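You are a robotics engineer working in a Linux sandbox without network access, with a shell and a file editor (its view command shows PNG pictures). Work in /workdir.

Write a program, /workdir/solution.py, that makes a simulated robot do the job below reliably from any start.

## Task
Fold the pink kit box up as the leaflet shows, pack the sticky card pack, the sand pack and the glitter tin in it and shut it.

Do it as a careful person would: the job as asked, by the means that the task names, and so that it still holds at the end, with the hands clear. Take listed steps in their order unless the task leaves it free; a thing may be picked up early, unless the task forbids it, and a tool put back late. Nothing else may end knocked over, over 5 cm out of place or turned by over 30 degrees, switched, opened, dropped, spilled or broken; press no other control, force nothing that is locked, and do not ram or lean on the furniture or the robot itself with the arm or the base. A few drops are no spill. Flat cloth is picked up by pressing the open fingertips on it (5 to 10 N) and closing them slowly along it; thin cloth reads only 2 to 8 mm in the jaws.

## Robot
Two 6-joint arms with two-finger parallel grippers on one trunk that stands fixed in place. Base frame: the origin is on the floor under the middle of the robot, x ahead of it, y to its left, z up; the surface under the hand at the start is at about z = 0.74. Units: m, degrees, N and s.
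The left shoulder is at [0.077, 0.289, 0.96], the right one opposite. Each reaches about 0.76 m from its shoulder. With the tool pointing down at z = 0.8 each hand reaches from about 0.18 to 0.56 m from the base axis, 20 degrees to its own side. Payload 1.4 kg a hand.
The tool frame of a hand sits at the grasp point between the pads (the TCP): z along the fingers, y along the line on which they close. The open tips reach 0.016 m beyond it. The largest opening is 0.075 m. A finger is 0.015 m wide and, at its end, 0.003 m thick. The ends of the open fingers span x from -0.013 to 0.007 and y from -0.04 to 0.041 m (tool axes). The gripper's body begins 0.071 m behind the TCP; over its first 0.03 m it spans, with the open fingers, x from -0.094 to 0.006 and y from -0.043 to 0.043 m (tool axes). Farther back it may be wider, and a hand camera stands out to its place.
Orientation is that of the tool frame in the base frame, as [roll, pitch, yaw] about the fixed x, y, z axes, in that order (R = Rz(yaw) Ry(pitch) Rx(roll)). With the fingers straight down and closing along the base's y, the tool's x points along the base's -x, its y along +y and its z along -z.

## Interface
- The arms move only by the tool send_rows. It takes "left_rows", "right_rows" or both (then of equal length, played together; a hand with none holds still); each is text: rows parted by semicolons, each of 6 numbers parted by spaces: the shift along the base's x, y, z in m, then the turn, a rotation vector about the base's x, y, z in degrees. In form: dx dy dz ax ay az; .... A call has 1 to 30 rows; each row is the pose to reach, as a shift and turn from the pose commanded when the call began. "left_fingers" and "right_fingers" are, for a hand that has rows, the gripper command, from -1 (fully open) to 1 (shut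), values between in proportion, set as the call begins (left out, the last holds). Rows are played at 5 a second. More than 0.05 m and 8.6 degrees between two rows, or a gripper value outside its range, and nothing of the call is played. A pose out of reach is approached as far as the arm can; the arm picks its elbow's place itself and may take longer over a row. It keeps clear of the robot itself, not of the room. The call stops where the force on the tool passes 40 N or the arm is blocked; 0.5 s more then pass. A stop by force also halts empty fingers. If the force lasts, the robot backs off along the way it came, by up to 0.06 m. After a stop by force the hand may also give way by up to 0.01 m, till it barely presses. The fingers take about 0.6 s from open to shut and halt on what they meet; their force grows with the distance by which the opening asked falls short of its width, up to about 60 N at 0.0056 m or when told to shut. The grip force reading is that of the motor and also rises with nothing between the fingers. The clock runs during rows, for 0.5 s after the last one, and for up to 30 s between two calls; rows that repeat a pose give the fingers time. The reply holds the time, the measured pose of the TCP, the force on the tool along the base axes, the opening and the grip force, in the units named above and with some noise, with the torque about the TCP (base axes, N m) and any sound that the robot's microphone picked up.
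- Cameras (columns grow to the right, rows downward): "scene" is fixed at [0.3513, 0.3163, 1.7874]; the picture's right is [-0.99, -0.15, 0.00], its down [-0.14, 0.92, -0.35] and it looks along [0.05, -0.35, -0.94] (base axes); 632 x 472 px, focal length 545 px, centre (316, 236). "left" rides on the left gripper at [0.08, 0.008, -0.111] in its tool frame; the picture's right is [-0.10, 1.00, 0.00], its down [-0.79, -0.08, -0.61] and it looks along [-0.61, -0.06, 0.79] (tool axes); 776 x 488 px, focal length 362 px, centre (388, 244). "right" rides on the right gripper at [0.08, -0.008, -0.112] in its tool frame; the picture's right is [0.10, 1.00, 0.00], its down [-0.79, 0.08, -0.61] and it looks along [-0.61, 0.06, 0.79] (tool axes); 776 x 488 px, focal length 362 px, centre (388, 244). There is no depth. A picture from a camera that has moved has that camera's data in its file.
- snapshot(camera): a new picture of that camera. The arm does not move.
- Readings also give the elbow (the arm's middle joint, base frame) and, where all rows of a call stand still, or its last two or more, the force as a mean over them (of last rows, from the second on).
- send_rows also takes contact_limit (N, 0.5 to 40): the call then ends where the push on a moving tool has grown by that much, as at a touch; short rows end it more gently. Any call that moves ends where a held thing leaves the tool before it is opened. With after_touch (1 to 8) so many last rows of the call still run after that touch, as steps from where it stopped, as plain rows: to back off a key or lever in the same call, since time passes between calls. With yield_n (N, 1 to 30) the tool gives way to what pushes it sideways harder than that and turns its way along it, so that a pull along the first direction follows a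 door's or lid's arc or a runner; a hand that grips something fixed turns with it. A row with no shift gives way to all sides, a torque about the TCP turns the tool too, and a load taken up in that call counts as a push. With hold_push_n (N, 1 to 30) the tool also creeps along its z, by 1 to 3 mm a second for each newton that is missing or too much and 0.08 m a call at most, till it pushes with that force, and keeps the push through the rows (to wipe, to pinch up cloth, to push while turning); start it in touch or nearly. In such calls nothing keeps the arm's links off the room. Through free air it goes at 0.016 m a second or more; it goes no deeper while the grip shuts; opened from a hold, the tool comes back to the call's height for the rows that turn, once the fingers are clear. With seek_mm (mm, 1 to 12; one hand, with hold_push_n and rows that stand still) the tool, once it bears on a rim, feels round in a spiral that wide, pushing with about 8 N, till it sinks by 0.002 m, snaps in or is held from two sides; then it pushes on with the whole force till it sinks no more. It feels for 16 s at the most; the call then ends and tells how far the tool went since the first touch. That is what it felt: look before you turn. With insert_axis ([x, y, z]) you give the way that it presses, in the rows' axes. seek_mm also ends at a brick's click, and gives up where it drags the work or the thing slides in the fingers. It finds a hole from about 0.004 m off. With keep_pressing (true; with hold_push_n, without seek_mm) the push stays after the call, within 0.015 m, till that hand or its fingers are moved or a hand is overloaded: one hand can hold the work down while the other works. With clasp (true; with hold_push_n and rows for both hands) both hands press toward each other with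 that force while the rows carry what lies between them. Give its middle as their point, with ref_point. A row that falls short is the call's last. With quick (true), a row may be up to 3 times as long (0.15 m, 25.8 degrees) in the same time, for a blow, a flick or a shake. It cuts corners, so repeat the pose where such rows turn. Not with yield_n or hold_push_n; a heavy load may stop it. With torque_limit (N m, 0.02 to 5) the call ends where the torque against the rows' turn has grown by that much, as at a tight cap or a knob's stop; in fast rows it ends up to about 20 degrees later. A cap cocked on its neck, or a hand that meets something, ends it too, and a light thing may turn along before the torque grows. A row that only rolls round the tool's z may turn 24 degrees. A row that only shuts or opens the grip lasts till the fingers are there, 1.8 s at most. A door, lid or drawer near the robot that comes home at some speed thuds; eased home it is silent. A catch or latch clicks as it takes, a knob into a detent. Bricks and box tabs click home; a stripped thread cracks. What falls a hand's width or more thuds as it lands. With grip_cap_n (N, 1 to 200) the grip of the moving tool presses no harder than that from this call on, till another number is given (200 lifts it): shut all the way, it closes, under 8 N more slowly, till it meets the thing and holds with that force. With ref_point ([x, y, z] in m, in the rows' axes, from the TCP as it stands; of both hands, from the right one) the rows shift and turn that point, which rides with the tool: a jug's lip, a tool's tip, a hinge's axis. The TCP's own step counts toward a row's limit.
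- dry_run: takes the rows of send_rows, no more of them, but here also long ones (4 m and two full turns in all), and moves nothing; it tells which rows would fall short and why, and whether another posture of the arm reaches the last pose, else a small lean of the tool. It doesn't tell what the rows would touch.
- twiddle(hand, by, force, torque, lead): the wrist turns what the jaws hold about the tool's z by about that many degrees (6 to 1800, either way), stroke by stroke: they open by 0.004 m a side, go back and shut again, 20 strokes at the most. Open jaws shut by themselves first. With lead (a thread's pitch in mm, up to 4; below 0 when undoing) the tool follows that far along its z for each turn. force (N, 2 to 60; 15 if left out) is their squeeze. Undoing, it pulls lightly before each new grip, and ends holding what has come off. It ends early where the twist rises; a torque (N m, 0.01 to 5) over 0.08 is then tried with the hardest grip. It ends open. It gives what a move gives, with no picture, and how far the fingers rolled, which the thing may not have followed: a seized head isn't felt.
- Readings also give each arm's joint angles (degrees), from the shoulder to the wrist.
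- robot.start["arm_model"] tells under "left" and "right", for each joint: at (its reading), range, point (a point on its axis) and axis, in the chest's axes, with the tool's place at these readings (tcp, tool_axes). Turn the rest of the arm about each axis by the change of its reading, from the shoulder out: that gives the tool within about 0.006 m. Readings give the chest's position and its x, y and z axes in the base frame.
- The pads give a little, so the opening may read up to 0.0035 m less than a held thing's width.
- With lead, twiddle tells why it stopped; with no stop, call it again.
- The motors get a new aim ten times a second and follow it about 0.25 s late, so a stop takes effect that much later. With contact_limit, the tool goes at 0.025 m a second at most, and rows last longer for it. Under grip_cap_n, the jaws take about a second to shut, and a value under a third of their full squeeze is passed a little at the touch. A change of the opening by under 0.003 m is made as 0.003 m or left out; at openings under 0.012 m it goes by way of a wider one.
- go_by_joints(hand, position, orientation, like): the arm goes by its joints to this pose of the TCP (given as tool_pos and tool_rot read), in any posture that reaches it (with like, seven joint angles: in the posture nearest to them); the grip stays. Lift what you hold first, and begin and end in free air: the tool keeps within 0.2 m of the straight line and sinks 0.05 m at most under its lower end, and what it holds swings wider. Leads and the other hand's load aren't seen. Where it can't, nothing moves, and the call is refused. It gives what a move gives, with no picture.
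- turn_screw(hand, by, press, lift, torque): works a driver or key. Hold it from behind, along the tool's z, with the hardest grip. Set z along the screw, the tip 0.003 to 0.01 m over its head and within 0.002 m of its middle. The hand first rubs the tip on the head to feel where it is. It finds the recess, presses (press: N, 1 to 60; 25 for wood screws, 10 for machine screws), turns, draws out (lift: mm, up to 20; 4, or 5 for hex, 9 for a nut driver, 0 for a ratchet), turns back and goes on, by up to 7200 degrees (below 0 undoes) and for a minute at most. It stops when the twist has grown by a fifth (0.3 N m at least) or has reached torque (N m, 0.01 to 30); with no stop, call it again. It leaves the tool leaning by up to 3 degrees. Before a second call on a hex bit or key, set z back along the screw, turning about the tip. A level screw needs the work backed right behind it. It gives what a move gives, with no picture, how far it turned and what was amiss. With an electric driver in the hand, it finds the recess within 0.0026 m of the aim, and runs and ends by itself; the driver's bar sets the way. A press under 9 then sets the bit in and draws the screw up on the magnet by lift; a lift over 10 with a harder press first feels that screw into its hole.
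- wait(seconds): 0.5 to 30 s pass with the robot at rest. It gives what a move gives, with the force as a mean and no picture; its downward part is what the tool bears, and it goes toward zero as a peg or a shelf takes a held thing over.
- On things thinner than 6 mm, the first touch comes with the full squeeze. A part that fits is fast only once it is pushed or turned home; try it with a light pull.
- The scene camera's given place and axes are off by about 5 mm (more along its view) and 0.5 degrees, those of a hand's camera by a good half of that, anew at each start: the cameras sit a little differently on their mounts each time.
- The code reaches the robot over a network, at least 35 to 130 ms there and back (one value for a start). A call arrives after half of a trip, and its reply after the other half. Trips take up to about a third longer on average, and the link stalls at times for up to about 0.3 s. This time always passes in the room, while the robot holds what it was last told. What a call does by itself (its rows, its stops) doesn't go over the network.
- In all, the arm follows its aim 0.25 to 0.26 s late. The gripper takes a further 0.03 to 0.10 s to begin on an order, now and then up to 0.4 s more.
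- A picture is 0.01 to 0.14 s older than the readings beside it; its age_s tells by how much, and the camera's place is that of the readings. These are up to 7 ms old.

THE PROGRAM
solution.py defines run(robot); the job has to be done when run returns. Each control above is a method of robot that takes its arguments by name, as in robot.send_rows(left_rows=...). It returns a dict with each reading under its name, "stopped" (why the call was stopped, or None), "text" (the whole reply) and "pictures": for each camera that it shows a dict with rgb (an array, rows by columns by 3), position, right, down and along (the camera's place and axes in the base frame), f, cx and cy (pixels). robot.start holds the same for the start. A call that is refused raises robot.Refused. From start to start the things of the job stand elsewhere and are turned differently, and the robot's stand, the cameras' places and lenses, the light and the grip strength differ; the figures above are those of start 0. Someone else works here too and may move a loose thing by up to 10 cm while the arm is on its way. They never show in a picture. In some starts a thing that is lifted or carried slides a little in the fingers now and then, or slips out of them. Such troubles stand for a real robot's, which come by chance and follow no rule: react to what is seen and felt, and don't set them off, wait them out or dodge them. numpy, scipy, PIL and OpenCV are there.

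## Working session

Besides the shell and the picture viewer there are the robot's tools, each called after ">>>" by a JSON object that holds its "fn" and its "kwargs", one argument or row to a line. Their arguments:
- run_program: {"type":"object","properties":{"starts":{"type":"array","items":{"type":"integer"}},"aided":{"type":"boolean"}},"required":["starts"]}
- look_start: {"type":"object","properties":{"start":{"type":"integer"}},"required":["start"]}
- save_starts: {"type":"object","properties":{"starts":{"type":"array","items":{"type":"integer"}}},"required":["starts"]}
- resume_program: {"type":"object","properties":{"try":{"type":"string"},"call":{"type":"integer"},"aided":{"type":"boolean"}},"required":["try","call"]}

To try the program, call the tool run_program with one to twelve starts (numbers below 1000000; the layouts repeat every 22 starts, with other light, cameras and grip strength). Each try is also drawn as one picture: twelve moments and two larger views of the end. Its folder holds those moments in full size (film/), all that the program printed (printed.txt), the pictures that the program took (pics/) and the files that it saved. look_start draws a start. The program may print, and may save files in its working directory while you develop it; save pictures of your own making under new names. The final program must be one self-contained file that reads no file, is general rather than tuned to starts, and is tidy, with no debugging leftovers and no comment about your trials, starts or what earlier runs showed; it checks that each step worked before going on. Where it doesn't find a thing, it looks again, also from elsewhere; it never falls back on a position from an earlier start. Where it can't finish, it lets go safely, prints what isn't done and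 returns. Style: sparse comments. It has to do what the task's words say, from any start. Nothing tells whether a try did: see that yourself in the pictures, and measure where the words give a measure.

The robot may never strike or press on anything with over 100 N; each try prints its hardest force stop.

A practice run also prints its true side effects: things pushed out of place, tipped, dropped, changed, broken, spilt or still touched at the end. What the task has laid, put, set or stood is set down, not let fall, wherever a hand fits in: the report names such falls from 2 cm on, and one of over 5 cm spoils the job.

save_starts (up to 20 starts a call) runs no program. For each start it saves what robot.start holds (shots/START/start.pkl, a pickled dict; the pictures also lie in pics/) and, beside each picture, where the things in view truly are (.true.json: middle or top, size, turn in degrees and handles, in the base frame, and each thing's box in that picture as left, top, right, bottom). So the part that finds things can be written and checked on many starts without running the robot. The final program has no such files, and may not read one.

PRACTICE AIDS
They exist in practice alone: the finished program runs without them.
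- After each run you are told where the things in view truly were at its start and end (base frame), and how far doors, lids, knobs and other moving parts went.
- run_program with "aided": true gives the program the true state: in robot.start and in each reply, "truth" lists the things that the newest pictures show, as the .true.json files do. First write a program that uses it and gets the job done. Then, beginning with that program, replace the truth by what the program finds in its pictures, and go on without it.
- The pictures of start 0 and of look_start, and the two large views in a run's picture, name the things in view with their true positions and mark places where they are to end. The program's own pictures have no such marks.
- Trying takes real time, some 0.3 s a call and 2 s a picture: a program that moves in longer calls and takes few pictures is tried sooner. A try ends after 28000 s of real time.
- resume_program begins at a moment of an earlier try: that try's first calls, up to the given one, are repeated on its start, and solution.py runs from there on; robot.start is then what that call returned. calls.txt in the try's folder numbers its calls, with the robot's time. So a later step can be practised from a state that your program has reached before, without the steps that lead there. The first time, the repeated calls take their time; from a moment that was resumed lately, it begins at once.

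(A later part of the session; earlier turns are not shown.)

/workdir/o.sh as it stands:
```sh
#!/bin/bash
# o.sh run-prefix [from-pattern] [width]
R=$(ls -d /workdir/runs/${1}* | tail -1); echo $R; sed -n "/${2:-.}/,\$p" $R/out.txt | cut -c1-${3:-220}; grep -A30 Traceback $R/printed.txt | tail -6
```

```bash
cd /workdir; ./o.sh 075_start10 '=== #158' 200 | head -32; ./o.sh 075_start0 '=== #183' 200 | head -22
```

```text
/workdir/runs/075_start10
=== #158 fold_sides  t=245 real=257 [401 -46 68]
#160 look l 0.90 moved[-2 5] -0.3 err[0 2] -1  
#167 look r 0.89 moved[-1 0] 1.0 err[0 2] 0  
#172 lever:1594>fold_sides R e[-13 2 1] F[4 1 -3] g75.0 q[23 37 110 29 86 41] miss[-0.2 -0.   0.1  1.8  1.7 -0.8]
#174 lever:1603>fold_sides L e[-2 1 0] F[-3 0 -19] g0.0 R e[28 -6 -2] F[-2 -1 7] g75.0 q[25 30 99 44 84 46] miss[ 0.6 -0.1  0.  -5.4 -2.9  2.2]
!!! FAILED the fingertip slid off the blank's edge fold_sides:1627>lever:1608
#178 grip:383>let_go L e[-5 -10 7] F[0 1 -7] g21.8 q[29 44 98 20 86 58] miss[-0.1 -0.1 -0.5 -1.4 -1.4  0.5]
#187 look slr 0.81 moved[3 -4] -0.5 err[2 -2] -0  
=== #188 fold_sides  t=294 real=317 [400 -45 69]
#190 look l 0.90 moved[-1 4] -0.0 err[0 1] -0  
#197 look r 0.90 moved[-1 0] 1.1 err[0 2] 1  
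#202 lever:1594>fold_sides R e[-16 3 0] F[4 0 -2] g75.0 q[23 37 110 30 87 41] miss[-0.   0.1  0.2  2.3  2.5 -0.7]
#204 lever:1603>fold_sides L e[0 1 0] F[-2 0 -17] g0.0 R e[26 -8 -3] F[0 0 10] g75.0 q[25 29 99 43 84 45] miss[ 0.3 -0.2  0.4 -5.7 -3.1  1.8]
!!! FAILED the fingertip slid off the blank's edge fold_sides:1627>lever:1608
#208 grip:383>let_go L e[-5 -10 7] F[0 0 -9] g21.8 q[29 44 98 20 87 59] miss[-0.  -0.1 -0.7 -1.1 -1.2  0.4]
#209 let_go:1299 L e[-1 -3 0] F[0 1 2] g21.9 BOX=[394 -45 742 70 0]
#217 look slr 0.82 moved[4 -2] -0.5 err[2 -2] -1  
=== #218 fold_sides  t=343 real=372 [399 -42 69]
#220 look l 0.87 moved[-1 3] -0.1 err[1 0] -1  
#227 look r 0.89 moved[0 1] 0.9 err[0 2] 0  
#232 lever:1594>fold_sides R e[-11 4 1] F[2 -1 -1] g75.0
#234 lever:1603>fold_sides L e[-3 1 1] F[-3 0 -19] g0.0 R e[28 -7 -1] F[-1 0 3] g75.0 q[26 30 97 44 84 46] miss[ 0.6 -0.  -0.3 -5.1 -2.9  2. ]
!!! FAILED the fingertip slid off the blank's edge fold_sides:1627>lever:1608
#238 grip:383>let_go L e[-6 -9 6] F[1 2 -3] g21.8 q[29 43 100 19 86 59] miss[-0.1 -0.4  0.  -2.  -1.5  0.5]
#247 look slr 0.80 moved[3 -2] -0.1 err[2 -1] 0  
=== #248 fold_sides  t=392 real=424 [398 -40 70]
#250 look l 0.86 moved[-1 3] -0.1 err[1 1] -0  
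#257 look r 0.88 moved[-1 -1] 0.6 err[1 1] 0  
#262 lever:1594>fold_sides R e[-9 3 0] F[2 -1 1] g75.0
#264 lever:1603>fold_sides L e[-2 0 0] F[-3 0 -18] g0.0 R e[20 -4 -1] F[1 -1 2] g75.0 q[26 31 96 46 85 46] miss[ 0.6  0.  -0.2 -3.8 -1.9  1.7] ls=11
!!! FAILED the fingertip slid off the blank's edge fold_sides:1627>lever:1608
/workdir/runs/075_start0
=== #183 fold_sides  t=277 real=303 [365 -85 -52]
#185 look l 0.90 moved[-2 -1] 0.1 err[-1 2] -1  
#189 land:1273>lever L e[-1 -4 10] F[1 -1 -7] g0.0
#192 look r 0.94 moved[4 0] 0.5 err[0 2] -0  
#197 lever:1594>fold_sides R e[12 0 1] F[-4 0 3] g75.0
#199 lever:1603>fold_sides L e[-3 -3 1] F[4 1 -17] g0.0 R e[-14 -2 -4] F[-2 -1 -1] g75.0 q[24 31 96 44 80 -10] miss[ 0.7  0.4  0.1  0.9 -2.6  1.4]
!!! FAILED the fingertip slid off the blank's edge fold_sides:1627>lever:1608
#203 grip:383>let_go L e[3 -5 8] F[-1 0 -6] g21.8 BOX=[368 -76 743 -51 1]
#204 let_go:1299 L e[4 1 -3] F[-2 -1 0] g22.0 BOX=[371 -73 742 -53 0] ls=3
#212 look slr 0.92 moved[-7 6] -1.9 err[0 2] -0  
=== #213 fold_sides  t=318 real=354 [365 -78 -53]
#215 look l 0.89 moved[-1 0] 0.3 err[-1 2] 0  
#219 land:1273>lever L e[0 -3 9] F[0 -2 -8] g0.0
#222 look r 0.76 moved[3 1] 0.1 err[1 4] -1  
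#227 lever:1594>fold_sides R e[8 0 1] F[-2 0 2] g75.0
#229 lever:1603>fold_sides L e[-2 -3 1] F[4 2 -18] g0.0 R e[-4 -1 -4] F[-7 -1 5] g75.0 BOX=[366 -70 772 -53 23] ls=23 llw=8 rs=13
#231 lever:1606>fold_sides L e[-2 -2 0] F[1 1 -16] g0.0 R e[-1 0 -2] F[0 -1 8] g75.0 BOX=[369 -75 747 -53 4] ls=4 llw=2 rs=1
#232 lever:1609>fold_sides R e[5 -1 -7] F[0 1 8] g75.0 BOX=[364 -69 774 -54 25] ls=25 llw=10 rs=22
#233 lever:1611>fold_sides R e[10 0 -11] F[-1 0 7] g2.1 q[9 49 74 66 49 -23] miss[-0.1  0.   0.4 -2.1  3.1  1.1]
#235 grip:383>pinch R e[10 0 -11] F[-1 0 7] g2.1 q[9 49 74 66 49 -24] miss[-0.1  0.2  0.4 -2.   3.   1.1]
#236 lever:1615>fold_sides L e[1 1 -5] F[1 1 3] g0.0 BOX=[355 -60 786 -54 26] ls=13 llw=2 rs=20
```

```bash
cd /workdir && wc -l src/*.py && cat src/a_arm.py
```

```text
  471 src/a_arm.py
  145 src/b_box.py
  258 src/c_eye.py
  157 src/d_poses.py
  128 src/e_sight.py
  201 src/f_bench.py
  457 src/g_fold.py
  267 src/h_pack.py
 2084 total
"""Folds the kit box, packs it and shuts it."""
import re
from collections import namedtuple
from contextlib import suppress
from functools import cache
from heapq import heappop, heappush
from itertools import count, groupby, permutations, product, takewhile

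import cv2
import numpy as np
from scipy.spatial.distance import cdist
from scipy.spatial.transform import Rotation

TABLE = 0.74
FAR = 0.69
X, Y, UP = np.eye(3)
ZERO = np.zeros(3)
DOWN = np.diag([-1., 1, -1])
TIP = np.array([.0015, 0, .014])
SIDE = {'left': 1, 'right': -1}
LIMITS = np.array([[-148, 173], [-88, 118], [16, 175], [-88, 88], [2, 178], [-118, 118.]])
STIFFNESS = np.array([4.4, 7.1, 4.4, .39, .33, .18])
FRICTION = np.array([.08, .24, .14, .45, .55, .62])
FLEX = np.array([.01, .028, .01, .44, .43, .1])
FLANGE = np.array([[0, 0, 1.], [0, 1, 0], [-1, 0, 0]])
# An arm's errors: joint offsets, base shift, base tilt, link lengths, sag, camera shift, camera turn.
ERROR_MEAN = np.r_[0, .65, -.1, 0, 0, 0, 0, 0, -3.3, 0, -1, -1.7, -1.4, -.5, 0, .28, .05, .44, .43, 0, np.zeros(6)]
ERROR_SD = np.r_[1, .5, .5, 2, 2, 2.5, 10, 6, 3, .15, .2, .8, .8, .6, .01, .1, .1, .15, .15, .05, [1.9] * 3, [.25] * 3]


class Failed(Exception):
    pass


class Slipped(Failed):
    pass


def sin(a):
    return np.sin(np.radians(a))


def cos(a):
    return np.cos(np.radians(a))


def atan2(y, x):
    return np.degrees(np.arctan2(y, x))


def wrap(a):
    return (a + 180) % 360 - 180


def norm(v):
    return np.sqrt(np.sum(np.square(v), -1))


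def unit(v):
    return np.asarray(v, float) / (norm(v)[..., None] + 1e-12)


def dot(a, b):
    return np.sum(a * b, -1)


def turn(v):
    return cv2.Rodrigues(np.radians(np.asarray(v, float)))[0]


def turn_of(R):
    return np.degrees(Rotation.from_matrix(R).as_rotvec())


def rot_x(a):
    return turn([a, 0, 0])


def rot_y(a):
    return turn([0, a, 0])


def rot_z(a):
    return turn([0, 0, a])


def frame(z, x):
    """Tool axes with the fingers along z and the camera's side towards x."""
    z = unit(z)
    x = unit(x - np.dot(x, z) * z)
    return np.array([x, np.cross(z, x), z]).T


def pad(sign, gap):
    """The tip of one finger, in the tool's axes."""
    return TIP + Y * np.sign(sign) * gap / 2000


def arm_base(hand):
    return np.array([.06, .3 * SIDE[hand], .96])


def chain(hand, q, link=ZERO):
    """The joints' points and axes, and the tool's pose."""
    s, base = SIDE[hand], arm_base(hand)
    R0 = rot_z(-s * q[0])
    shoulder = base + R0[:, 0] * .02
    R1 = R0 @ rot_y(q[1])
    elbow = shoulder + R1[:, 2] * (.264 + link[0])
    R2 = R1 @ rot_y(q[2] - 90)
    fore = elbow + R2 @ [.245 + link[1], 0, .06 + .24 * link[1]]
    R3 = R2 @ rot_y(q[3])
    wrist = fore + R3[:, 0] * (.074 + link[2])
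    R4 = R3 @ rot_z(s * (q[4] - 90))
    R5 = R4 @ rot_x(-s * q[5])
    points = np.array([base, shoulder, elbow, fore, wrist, wrist])
    axes = np.array([-s * UP, R0[:, 1], R0[:, 1], R0[:, 1], s * R3[:, 2], -s * R4[:, 0]])
    return points, axes, wrist + R5 @ [.1663, 0, -.044], R5 @ FLANGE


def inverse(hand, p, R):
    s = SIDE[hand]
    w = p - .1663 * R[:, 2] - .044 * R[:, 0] - arm_base(hand)
    yaw = atan2(w[1], w[0])
    z = rot_z(-yaw) @ R[:, 2]
    pitch, swing = atan2(-z[2], z[0]), atan2(z[1], np.hypot(z[0], z[2]))
    M = (rot_z(yaw) @ rot_y(pitch) @ rot_z(swing)).T @ R @ FLANGE.T
    r, u = np.hypot(w[0], w[1]) - .02 - .074 * cos(pitch), w[2] + .074 * sin(pitch)
    upper, fore = .264, np.hypot(.245, .06)
    c = (r * r + u * u - upper ** 2 - fore ** 2) / (2 * upper * fore)
    if abs(c) > 1:
        return None
    bend = np.degrees(np.arccos(c))
    shoulder = atan2(r, u) - atan2(fore * sin(bend), upper + fore * c)
    elbow = bend + atan2(.06, .245)
    return np.array([-s * yaw, shoulder, elbow, pitch - shoulder - elbow + 90, 90 + s * swing,
                     -s * atan2(M[2, 1], M[1, 1])])


def within_limits(q):
    return q is not None and np.all(q > LIMITS[:, 0]) and np.all(q < LIMITS[:, 1])


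def levers(hand, q, point):
    """The joints' torques for each newton at a point of the tool."""
    points, axes, p, R = chain(hand, q)
    return np.cross(axes, p + R @ point - points)


def gravity(hand, q):
    P, A, p, R = chain(hand, q)
    masses = [(1.47, (P[1] + P[2]) / 2), (.98, (P[2] + P[3]) / 2),
              (.47, P[3] + (P[4] - P[3]) * .676 + SIDE[hand] * A[4] * .03),
              (.4, P[4] + R[:, 2] * .01), (.7, p - R @ [.035, 0, .09])]
    torque = np.zeros(6)
    for j, (mass, centre) in enumerate(masses, 2):
        d = centre - P[:j]
        torque[:j] -= 9.81 * mass * (A[:j, 0] * d[:, 1] - A[:j, 1] * d[:, 0])
    return torque / [1, 10, 5, 1, 1, 1]


def true_pose(hand, q, error):
    p, R = chain(hand, q + error[:6] + error[14:20] * gravity(hand, q), error[11:14] / 1000)[2:]
    tilt = turn([error[9], error[10], 0])
    return arm_base(hand) + tilt @ (p - arm_base(hand)) + error[6:9] / 1000, tilt @ R


def camera_mount(hand, error):
    s = SIDE[hand]
    axes = frame([-.6088, -.0596 * s, .791], np.array([-.0974 * s, .9952, 0]))
    return np.array([.0803, .0078 * s, -.1119]) + error[20:23] / 1000, turn(error[23:26]) @ axes


def camera_pose(hand, q, error):
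    (p, R), (at, axes) = true_pose(hand, q, error), camera_mount(hand, error)
    return p + R @ at, R @ axes


def hand_balls():
    """Balls that fill a hand: x, y, z, radius, and the finger that each moves with."""
    balls = []
    for z, r in ((12.5, 3.5), (6, 3.5), (-1, 4), (-9, 4.5), (-19, 6), (-32, 8), (-46, 11), (-60, 12)):
        edge = np.interp(z, [-71, -55, 9, 15], [-80, -60, -13, -5])
        for x in np.linspace(edge + r, 7 - r, 2 + int((7 - edge - 2 * r) / (1.7 * r))):
            balls += [(x, s * (r - 2 * (r < 5)), z, r, s) for s in (1, -1)]
    balls += [(x, y, -86, 18, 0) for x in np.linspace(-79, -9, 4) for y in np.linspace(-30, 30, 4)]
    balls += [(-44, 0, z, 35, 0) for z in (-115, -150, -190)]
    balls += [(20, 0, -128, 10, 0), (38, 0, -128, 10, 0), (56, 0, -126, 10, 0), (86, 0, -119, 28, 0)]
    return np.array(balls) / [1000, 1000, 1000, 1000, 1]


HAND = hand_balls()
FINGERS = int(np.sum(HAND[:, 4] != 0))
RADII = np.r_[HAND[:, 3], [.036] * 3, [.046] * 12]


def body(hand, q, p, R, gap):
    """The middles of the balls that fill the hand and the arm."""
    joints, axes = chain(hand, q)[:2]
    t = np.linspace(0, 1, 6)[:, None]
    wrist = joints[4] + np.outer([0, 0, .74], joints[3] - joints[4]) + np.outer([0, .07, .03], axes[4] * SIDE[hand])
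    return np.vstack([p + (HAND[:, :3] + np.outer(HAND[:, 4], Y) * gap / 2000) @ R.T, wrist,
                      joints[3] + (joints[2] - joints[3]) * t, joints[2] + (joints[1] - joints[2]) * t])


def apart(one, other):
    return np.min(cdist(one, other) - RADII[:, None] - RADII)


def between(shapes, others):
    return min(map(apart, shapes, others))


def room(points, far):
    """How far the hand and the forearm keep from the robot's stand, its trunk and the leaflet's end of the table."""
    x, y, z = points[:-6].T
    stand = np.maximum(x - .172, z - .92)
    trunk = np.maximum(x - .14, abs(y) - .16)
    return np.min(np.min([stand, trunk, far - x + .6 * (z - TABLE)], 0) - RADII[:-6])


class Aim:
    """A pose for a point of the tool, and the force and torque that it is to exert there."""

    def __init__(self, p, R, force=ZERO, point=TIP, torque=ZERO):
        self.p, self.R, self.point = np.array(p, float), R, np.array(point, float)
        self.force, self.torque = np.array(force, float), np.array(torque, float)

    def tcp(self):
        return self.p - self.R @ self.point

    def moved(self, shift=ZERO, force=ZERO):
        return Aim(self.p + shift, self.R, force, self.point)

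    def lifted(self, mm):
        return self.moved(UP * mm / 1000)

    def back(self, mm):
        return self.moved(-self.R[:, 2] * mm / 1000)

    def pressing(self, newtons):
        return self.moved(force=-UP * newtons)

    def towards(self, end, rows):
        p, v = self.tcp() + self.R @ end.point, turn_of(end.R @ self.R.T)
        return [Aim(p + (end.p - p) * t, turn(v * t) @ self.R, self.force + (end.force - self.force) * t, end.point,
                    self.torque + (end.torque - self.torque) * t) for t in np.arange(1, rows + 1) / rows]


class Arm:
    """Works in true poses, and leads the soft joints by their friction and their load."""

    def __init__(self, link, hand):
        self.link, self.hand = link, hand
        self.error = ERROR_MEAN.copy()
        self.command, self.adrift = self.reading(), False
        self.forget()

    def forget(self):
        self.wanted, self.lead = self.joints(), np.zeros(6)
        self.aim = Aim(*true_pose(self.hand, self.wanted, self.error), point=ZERO)

    def reading(self):
        last = self.link.last
        return (np.array(last[self.hand + '_tool_pos'], float),
                Rotation.from_euler('xyz', last[self.hand + '_tool_rot'], degrees=True).as_matrix())

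    def joints(self):
        coarse = np.delete(self.link.last[self.hand + '_joint angles'], 2)
        fine = inverse(self.hand, *self.reading())
        return fine if fine is not None and abs(fine - coarse).max() < 1 else coarse

    def gap(self):
        return self.link.last[self.hand + '_finger_gap'] * 1000

    def force(self):
        """The force that the tool exerts, from how far the joints trail their command."""
        q, commanded = self.joints(), inverse(self.hand, *self.command)
        if commanded is None:
            return ZERO
        A = levers(self.hand, q, self.aim.point) / (STIFFNESS * FRICTION)[:, None]
        return np.linalg.lstsq(A, (commanded - q - self.lead) / FRICTION, rcond=None)[0]

    def flexed(self, touching=False):
        q = self.joints()
        if touching or norm(self.aim.force) > 1:
            return q - FLEX * (levers(self.hand, q, self.aim.point) @ self.force())
        return q

    def where(self):
        p, R = true_pose(self.hand, self.flexed(True), self.error)
        return p + R @ self.aim.point

    def take_aim(self, aim):
        """Goes on from this aim, where the tool already is."""
        self.aim, self.wanted = aim, self.solve(aim)

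    def body(self, q=None, gap=None):
        q = self.flexed() if q is None else q
        return body(self.hand, q, *true_pose(self.hand, q, self.error), self.gap() if gap is None else gap)

    def joints_for(self, aim, rounds=3):
        p, R = aim.tcp(), aim.R
        for _ in range(rounds):
            q = inverse(self.hand, p, R)
            if q is None:
                return None
            at, axes = true_pose(self.hand, q, self.error)
            p, R = p + aim.tcp() - at, aim.R @ axes.T @ R
        return inverse(self.hand, p, R)

    def solve(self, aim):
        q = self.joints_for(aim, 2)
        if not within_limits(q):
            self.forget()
            raise Failed('a pose is out of the %s hand\'s reach' % self.hand)
        return q

    def posed(self, aim, gap=30):
        q = self.joints_for(aim, 1)
        return (None, None) if q is None else (q, body(self.hand, q, aim.tcp(), aim.R, gap))

    def ease(self, aims, gap=30, beside=None, least=-5):
        """How well the poses keep from the joints' limits, the room and the other arm; under 0 they fail."""
        worst = 99
        for aim in aims:
            q, points = self.posed(aim, gap)
            if q is None:
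                return -99
            worst = min(worst, np.min(q - LIMITS[:, 0]) - 2, np.min(LIMITS[:, 1] - q) - 2, (q[2] - 14) ** 2 / 70 - 3,
                        500 * room(points, self.link.far), 1000 * np.min((points[:, 2] - RADII)[FINGERS:] - TABLE),
                        99 if beside is None else 500 * apart(points, beside) - 5)
            if worst < least:
                break
        return worst

    def led(self, q, aim):
        """The joint angles to command for the aim's force."""
        torque = levers(self.hand, q, aim.point) @ aim.force + chain(self.hand, q)[1] @ aim.torque
        return q + torque * (1 / STIFFNESS + FLEX)

    def loaded(self, q, aim):
        return chain(self.hand, self.led(q, aim) + self.lead)[2:]

    def shapes(self, aim, gap):
        """The arm's balls as they truly stand, and as the robot reckons them when it keeps its arms apart."""
        q, points = self.posed(aim, gap)
        return points, body(self.hand, self.led(q, aim), *chain(self.hand, self.led(q, aim))[2:], gap)

    def rows_to(self, end, step):
        start = self.aim
        rows = max(norm(end.p - start.tcp() - start.R @ end.point) / step, norm(end.tcp() - start.tcp()) / .04,
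                   norm(turn_of(end.R @ start.R.T)) / 6.5, abs(self.solve(end) - self.wanted).max() / 7,
                   norm(end.force - start.force) / 5)
        return max(1, int(np.ceil(rows - 1e-3)))

    def plan(self, end, rows):
        poses = []
        for self.aim in self.aim.towards(end, rows):
            q = self.solve(self.aim)
            self.lead = np.clip(self.lead + 2 * (q - self.wanted), -FRICTION, FRICTION)
            self.wanted = q
            poses.append(self.loaded(q, self.aim))
        return poses

    def move(self, *aims, step=.04, grip=None, **options):
        poses = [pose for aim in aims for pose in self.plan(aim, self.rows_to(aim, step))]
        self.link.play({self: poses}, {self: grip}, **options)

    def settle(self):
        bias = np.zeros(6)
        for _ in range(2):
            miss = self.wanted - self.joints()
            if norm(np.radians(miss) @ levers(self.hand, self.wanted, self.aim.point)) < .0007:
                break
            off = abs(miss) > .3 * FRICTION
            same = off & (self.lead * miss > .9 * FRICTION * abs(miss))
            bias += np.clip(miss, -FRICTION, FRICTION) * same
            self.lead = np.where(off, FRICTION * np.sign(miss), self.lead)
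            self.link.play({self: [self.loaded(self.wanted + bias, self.aim)]})

    def grip(self, gap, **options):
        self.link.play({self: [self.command] * 3}, {self: gap}, **options)

    def follow(self, route, aim, grip=None, **options):
        poses = []
        for q in route:
            start, self.wanted = self.wanted, q
            self.lead = np.clip(2 * (q - start), -FRICTION, FRICTION)
            reach = norm(chain(self.hand, q)[2] - chain(self.hand, start)[2])
            rows = int(max(abs(q - start).max() / 6.5, reach / .04)) + 1
            poses += poses[-1:] + [chain(self.hand, start + (q - start) * t + self.lead)[2:]
                                   for t in np.arange(1, rows + 1) / rows]
        self.aim = aim
        self.link.play({self: poses}, {self: grip}, **options)


class Link:
    """Sends commanded poses to the robot as rows."""

    def __init__(self, robot):
        self.robot, self.last, self.sounds, self.far = robot, robot.start, '', FAR
        self.arms = [Arm(self, hand) for hand in SIDE]

    def wait(self, seconds):
        self.heard(self.robot.wait(seconds=seconds))

    def heard(self, reply):
        self.last = reply
        self.sounds += str(reply.get('heard') or '')

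    def play(self, paths, grips=None, holding=False, **options):
        """Unless the hand is to be holding something, it goes on where a thing leaves the fingers."""
        paths = {arm: self.divided([arm.command] + path) for arm, path in paths.items()}
        while any(paths.values()):
            number = min(30, max(map(len, paths.values())))
            call = dict(options)
            for arm, path in paths.items():
                part = (path + (path[-1:] or [arm.command]) * number)[:number]
                p0, R0 = arm.command
                call[arm.hand + '_rows'] = '; '.join(
                    '%.5f %.5f %.5f %.3f %.3f %.3f' % (*(p - p0), *turn_of(R @ R0.T)) for p, R in part)
                if (grips or {}).get(arm) is not None:
                    call[arm.hand + '_fingers'] = float(np.clip(1 - grips[arm] / 37.5, -1, 1))
                arm.command = part[-1]
            self.heard(self.robot.send_rows(**call))
            stopped = self.last['stopped'] or ''
            if not stopped and 'short by' not in self.last['text']:
                paths = {arm: path[number:] for arm, path in paths.items()}
                continue
            # A stop makes the measured pose the commanded one, for both hands.
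            row = re.search(r'row (\d+)', stopped)
            if 'left the tool' in stopped and row and not holding:
                paths = {arm: self.divided([arm.reading()] + (paths.get(arm, [])[int(row.group(1)):] or [arm.command]))
                         for arm in self.arms}
                for arm in self.arms:
                    arm.command = arm.reading()
                continue
            for arm in self.arms if stopped else paths:
                arm.command = arm.reading()
                arm.adrift = True
                if not stopped:
                    self.anchor(arm)
                arm.forget()
            raise (Slipped if 'left the tool' in stopped else Failed)(stopped or 'the arm fell short of a pose')

    def anchor(self, arm):
        """Makes the commanded pose known again."""
        p, R = arm.reading()
        with suppress(self.robot.Refused):
            self.heard(self.robot.go_by_joints(
                hand=arm.hand, position=list(p + UP * .01), orientation=list(self.last[arm.hand + '_tool_rot']),
                like=list(self.last[arm.hand + '_joint angles'])))
            arm.command, arm.adrift = (p + UP * .01, R), False

    @staticmethod
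    def divided(poses):
        out = []
        for (p0, R0), (p1, R1) in zip(poses, poses[1:]):
            v = turn_of(R1 @ R0.T)
            rows = int(max(norm(p1 - p0) / .048, norm(v) / 8.3)) + 1
            out += [(p0 + (p1 - p0) * k / rows, turn(v * k / rows) @ R0) for k in range(1, rows + 1)]
        return out

    def together(self, one, other, pairs, step=.04, grip=None):
        paths = {one: [], other: []}
        for a, b in pairs:
            rows = max(one.rows_to(a, step), other.rows_to(b, step))
            paths[one] += one.plan(a, rows)
            paths[other] += other.plan(b, rows)
        self.play(paths, {one: grip})
```

```bash
cd /workdir && cat src/b_box.py src/d_poses.py
```

```text
# The blank, in mm: x across, y from the front wall to the lid, z from the middle of the card.
CARD = 2.4
NAME, END = {-1: 'left ', 1: 'right '}, {-1: 'front ', 1: 'back '}


def mirrored(half):
    return half + [(-x, y) for x, y in half[::-1]]


def blank():
    """For each panel: its parent, a point on its crease, the way that it extends, and its outline."""
    panels = {
        'base': (None, (0, 0), (0, 1), mirrored([(76.5, -69), (76.5, 69)])),
        'front wall': ('base', (0, -69), (0, -1), mirrored([(77.5, -114), (77.5, -69)])),
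        'wall top': ('front wall', (0, -114), (0, -1), mirrored([(73.5, -121), (73.5, -114)])),
        'inner wall': ('wall top', (0, -121), (0, -1),
                       mirrored([(22, -163.4), (25, -166.4), (57, -166.4), (60, -163.4), (70.6, -163.4), (73.5, -121)])),
        'back wall': ('base', (0, 69), (0, 1), mirrored([(76.5, 69), (76.5, 114)])),
        'lid': ('back wall', (0, 114), (0, 1), mirrored([(72.2, 114), (72.2, 242)])),
        'lid flap': ('lid', (0, 242), (0, 1), mirrored([(66.8, 242), (55.4, 277.8)]))}
    for s, name in NAME.items():
        for panel, parent, crease, way, outline in (
                ('side', 'base', (76.5, 0), (1, 0), [(76.5, -66), (121.1, -66), (121.1, 66), (76.5, 66)]),
                ('front ear', name + 'side', (100, -66), (0, -1),
                 [(79.5, -66), (79.5, -124.1), (109.2, -124.1), (119.3, -103.8), (119.3, -66)]),
                ('back ear', name + 'side', (100, 66), (0, 1),
                 [(119.3, 66), (119.3, 97.8), (109.2, 117.6), (79.5, 117.6), (79.5, 66)]),
                ('lid wing', 'lid', (72.2, 178), (1, 0),
                 [(72.2, 119), (78, 120.6), (85.8, 125.3), (93.8, 134.1), (101.7, 146.2), (108.7, 160.3),
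                  (108.7, 220.3), (72.2, 234.5)])):
            panels[name + panel] = (parent, (s * crease[0], crease[1]), (s * way[0], way[1]),
                                    [(s * x, y) for x, y in outline[::s]])
    return {name: (parent, np.r_[crease, 0.], np.r_[way, 0.], np.c_[outline, np.zeros(len(outline))])
            for name, (parent, crease, way, outline) in panels.items()}


PANELS = blank()
INDEX = {name: k for k, name in enumerate(PANELS)}
CREASES = list(PANELS)[1:]


def lineage(panel):
    return [] if panel is None else lineage(PANELS[panel][0]) + [panel]


def bounds():
    """Each panel's convex hull, as lines."""
    lines = np.tile([0, 0, -1e3], (len(PANELS), 10, 1))
    for k, (_, _, _, outline) in enumerate(PANELS.values()):
        corners = cv2.convexHull(outline[:, :2].astype('f4'))[:, 0]
        out = unit((np.roll(corners, -1, 0) - corners)[:, ::-1] * [1, -1])
        lines[k, :len(out)] = np.c_[out, -dot(out, corners)]
    return lines


def rim_points():
    """Points along the panels' rims: the panel, the point, the way out, and whether the card is cut there."""
    rows = []
    for name, (_, _, _, outline) in PANELS.items():
        creases = [panel[1:3] for other, panel in PANELS.items() if panel[0] and name in (other, panel[0])]
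        for a, b in zip(outline, np.roll(outline, -1, 0)):
            number = int((norm(b - a) - 2) / 5)
            for p in a + (b - a) * (np.arange(number)[:, None] + .5) / max(number, 1):
                cut = all(abs(dot(p - crease, way)) > .1 for crease, way in creases)
                rows.append((INDEX[name], p / 1000, np.cross(unit(b - a), UP), cut))
    return [np.array(column) for column in zip(*rows)]


BOUNDS = bounds()
RIM_PANEL, RIM_POINT, RIM_OUT, RIM_CUT = rim_points()
MOVES = np.array([[crease in lineage(panel) for crease in CREASES] for panel in PANELS])


class Box:
    """The pose of the box and the angles of its creases."""

    def __init__(self, centre, R, angles=None):
        self.centre, self.R = np.array(centre, float), R
        self.angles = dict(dict.fromkeys(CREASES, 0.), **(angles or {}))

    @staticmethod
    def lying(x, y, yaw, angles=None):
        return Box([x, y, TABLE + CARD / 2000], rot_z(yaw), angles)

    def yaw(self):
        return atan2(self.R[1, 0], self.R[0, 0])

    def lie(self):
        return (*self.centre[:2], self.yaw())

    def level(self):
        return Box.lying(*self.lie(), self.angles)

    def bent(self, angles):
        return Box(self.centre, self.R, dict(self.angles, **angles))

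    def tipped(self, panel, angle):
        """The box turned up about the crease of a panel that stays where it is."""
        crease, way = PANELS[panel][1:3]
        R = self.R @ turn(np.cross(UP, way) * angle)
        return Box(self.centre + (self.R - R) @ crease / 1000, R, self.angles).bent({panel: self.angles[panel] + angle})

    def folded(self, panel, p, R):
        crease, way = PANELS[panel][1:3]
        axes = R @ turn(np.array([way[1], -way[0], 0]) * self.angles[panel])
        return p + (R - axes) @ crease / 1000, axes

    def place(self, panel):
        return (self.centre, self.R) if panel == 'base' else self.folded(panel, *self.place(PANELS[panel][0]))

    def places(self):
        places = {'base': (self.centre, self.R)}
        for panel in CREASES:
            places[panel] = self.folded(panel, *places[PANELS[panel][0]])
        return [np.array(column) for column in zip(*places.values())]

    def at(self, point, panel='base'):
        p, R = self.place(panel)
        return p + np.asarray(point, float) @ R.T / 1000

    def local(self, p):
        return (p - self.centre) @ self.R * 1000

    def outlines(self):
        return [p + panel[3] @ R.T / 1000 for p, R, panel in zip(*self.places(), PANELS.values())]

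    def aim(self, point, axes, panel='base', force=ZERO, tip=TIP):
        return Aim(self.at(point, panel), self.place(panel)[1] @ axes, self.R @ np.array(force, float), tip)

    def distance(self, points):
        p, R = self.places()
        local = (points - p[:, None]) @ R * 1000
        beside = np.max(local[..., :2] @ BOUNDS[..., :2].transpose(0, 2, 1) + BOUNDS[:, None, :, 2], -1)
        return np.min(np.hypot(beside.clip(0), local[..., 2]), 0) / 1000

    def hit(self, origin, rays):
        """How far along each ray it meets each panel."""
        p, R = self.places()
        start, way = (origin - p)[:, None] @ R, rays @ R
        t = -start[..., 2] / (way[..., 2] + 1e-12)
        at = (start + t[..., None] * way)[..., :2] * 1000
        inside = np.max(at @ BOUNDS[..., :2].transpose(0, 2, 1) + BOUNDS[:, None, :, 2], -1) < 0
        return np.where(inside & (t > 0), t, np.inf)


def astride(box, panel, angle, camera, lean, along=0, out=22, force=ZERO):
    """The fingers on both faces of a panel; the camera is on that side along its crease, and leans to it."""
    _, crease, way, _ = PANELS[panel]
    line = abs(np.cross(UP, way))
    axes = frame(-way * cos(lean) - line * camera * sin(lean), line * camera)
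    return box.bent({panel: angle}).aim(crease + way * out + line * along, axes, panel, force)


def over_side(s, camera, lean, tilt):
    """Tool axes that point down and, by the tilt, inwards over a side of the blank."""
    return frame(-(s * X * sin(tilt) + UP * cos(tilt)) * cos(lean) - Y * camera * sin(lean), Y * camera)


def on_edge(box, s, camera, lean, point, tilt=8, force=ZERO):
    """The outer finger's lowest corner at a point."""
    axes = over_side(s, camera, lean, tilt)
    return box.aim(point, axes, force=force, tip=pad(axes[0, 1] * s, 75) + X * lean / 6000)


def swung(s, angle, radius):
    """A point of the blank when that side is lifted about the other side's crease."""
    return np.array([s * (radius * cos(angle) - 76.5), 0, radius * sin(angle)])


def lever_poses(box, s, camera, lean):
    side = NAME[s] + 'side'
    return [on_edge(box, s, camera, lean, swung(s, 0, 205)), on_edge(box, s, camera, lean, swung(s, 26, 197), 4, -8 * s * X),
            on_edge(box, s, camera, lean, swung(s, 1, 218), 40),
            astride(box.tipped(NAME[-s] + 'side', 33), side, 12, camera, lean), astride(box, side, 88, camera, lean)]


def leaning(hand, at, tilt, azimuth, roll):
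    """Tool axes that lean from the vertical, with the azimuth and the roll reckoned from the way the arm points."""
    outwards = atan2(*(at - arm_base(hand))[1::-1])
    way = rot_z(outwards + azimuth) @ X
    return frame(way * sin(tilt) - UP * cos(tilt), rot_z(outwards + roll) @ -X)


def watching(hand, target, distance, axes):
    """The pose that shows the target in the part of the hand's picture that the fingers leave free."""
    at, camera = camera_mount(hand, ERROR_MEAN)
    return Aim(target - axes @ (camera @ unit([0, -.3, 1]) * distance + at), axes, point=ZERO)


def from_front(tilt):
    return frame([0, sin(tilt), -cos(tilt)], X)


def from_behind(tilt, skew=0):
    return rot_z(-skew) @ frame([0, -sin(tilt), -cos(tilt)], X)


def on_ear(box, s, end, angle, off=5):
    """The shut fingers against the outer face of an ear."""
    ear = NAME[s] + END[end] + 'ear'
    at = box.bent({ear: angle}).at((s * 97.5, end * 106, -off), ear)
    return Aim(at, box.R @ frame([0, -end * sin(42), -cos(42)], end * Y))


def behind(box, angles, panel, y, axes, push, ahead=3):
    """The shut fingers against the outer face of a panel, with the box bent to these angles."""
    bent = box.bent(angles)
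    return Aim(bent.at((0, y, -1.2), panel), box.R @ axes, bent.place(panel)[1][:, 2] * push,
               pad(axes[2, 1], 2 * ahead))


def behind_front(box, angle):
    return behind(box, {'front wall': angle, 'wall top': 0, 'inner wall': 0}, 'front wall', -147, from_front(57),
                  min(4, angle / 6))


def behind_lid(box, wall, lid, reach, push=2):
    tilt = np.interp(wall + lid, [100, 165], [55, 25])
    return behind(box, {'back wall': wall, 'lid': lid}, 'lid', 114 + reach, from_behind(tilt, tilt * 25 / 55), push,
                  np.interp(wall + lid, [110, 150], [3, -1]))


def rolling(box, angle):
    """One finger rolls the inner wall over by this angle while the other backs the front wall; also the gap."""
    top = min(.6 * angle, 90)
    bent = box.bent({'front wall': 90, 'wall top': top, 'inner wall': angle - top})
    at = box.local(bent.at((0, -147, -1.2), 'inner wall'))
    tilt = np.clip(atan2(max(at[2] - 26, 0), at[1] + 70.2), 0, 57)
    gap = min((at[1] + 70.2) / cos(tilt) if angle > 60 else 99, angle * .75)
    inner = 300 / (33 if angle < 130 else 26)
    outer = max(0, (300 - inner * (26 + 7 * cos(angle - top) + 45 * cos(angle))) / 26)
    axes = from_front(tilt)
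    return box.aim(at, axes, force=[0, inner * cos(angle) + .7 * outer, -inner * sin(angle)],
                   tip=pad(axes[1, 1] + axes[2, 1], gap + np.interp(angle, [20, 60], [6, 0]))), gap


def backing_front(box, off):
    """The lower finger of the open hand behind the front wall, and the upper one over the inner wall."""
    return box.aim((0, -70.2 - off, 25 - off / 5), from_front(45), tip=pad(-from_front(45)[2, 1], 62))


def on_wing(box, s, angle):
    return astride(box, NAME[s] + 'lid wing', angle, 1, 68, 26, 24)


def on_flap(box, wall, angle):
    return astride(box.bent({'back wall': wall}), 'lid flap', angle, 1, 30, 0, 19)


def finger_end(y):
    return np.array([1, y, 16]) / 1000


def on_rim(box, up=0, y=-65, force=ZERO):
    return box.aim((0, y, 47 + up), from_front(45), force=force, tip=finger_end(-5))


def spanning(box, wall, lid, push=0):
    """The upper finger of the open hand pushes the lid, so that the lower one comes to lie behind the back wall."""
    angle = wall + lid
    at = box.bent({'back wall': wall, 'lid': lid}).at((0, 114 + np.interp(angle, [130, 155], [62, 61]), -1.2), 'lid')
    return box.aim(box.local(at), from_behind(min(187 - angle, 56), np.interp(angle, [100, 140], [20, 0])),
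                   force=push * np.array([0, -sin(angle), cos(angle) - .25]), tip=finger_end(34.5))


def backing(box, y=64.2, force=ZERO):
    return box.aim((0, y, 34), from_behind(45), force=force, tip=finger_end(-33))


def tucking(box, wall, angle, beyond, off=0, push=0):
    """The lower finger stands beyond the flap's crease by so much, while the upper one lies on the lid."""
    tilt = max(33, 281 - 1.6 * angle)
    aim = box.bent({'back wall': wall, 'lid': angle - wall}).aim(
        (0, 242 + beyond, 21.7 - off), frame([0, -sin(tilt), cos(tilt)], X), 'lid', tip=finger_end(21))
    return aim.moved(force=push * unit(box.at((0, 70, 40)) - aim.p) - 2 * UP * (push > 0))


def on_lid(box, up, finger=0):
    return box.aim((0, -40, 46.2 + up), from_front(0), tip=finger_end(-finger))


class Grip(namedtuple('Grip', 'arm s camera lean along', defaults=[0])):
    """A way for a hand to hold the box: by a side, or by the front wall where s is 0."""

    def pose(self, box, angle=88):
        if self.s:
            return astride(box, NAME[self.s] + 'side', angle, self.camera, self.lean, self.along, 23)
        return box.aim((self.along, -65.5, 24), frame([-self.camera * sin(self.lean), 0, -cos(self.lean)], X * self.camera))

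    def approach(self, box):
        """The poses above the panel, before it and astride it."""
        aim = self.pose(box, np.clip(box.angles[NAME[self.s] + 'side'], 36, 88) if self.s else 88)
        return [aim.back(35).lifted(25), aim.back(35), aim]

    def scoop(self, box):
        """The same for a side that lies nearly flat, with the lower finger along the table."""
        axes = self.pose(box, 36).R
        low = Aim(box.at((self.s * 103.5, self.along, 3)), axes, point=pad(-axes[2, 1], 26))
        before = low.moved(box.R[:, 0] * self.s * .028)
        return [before.lifted(60), before.lifted(4), low]
```

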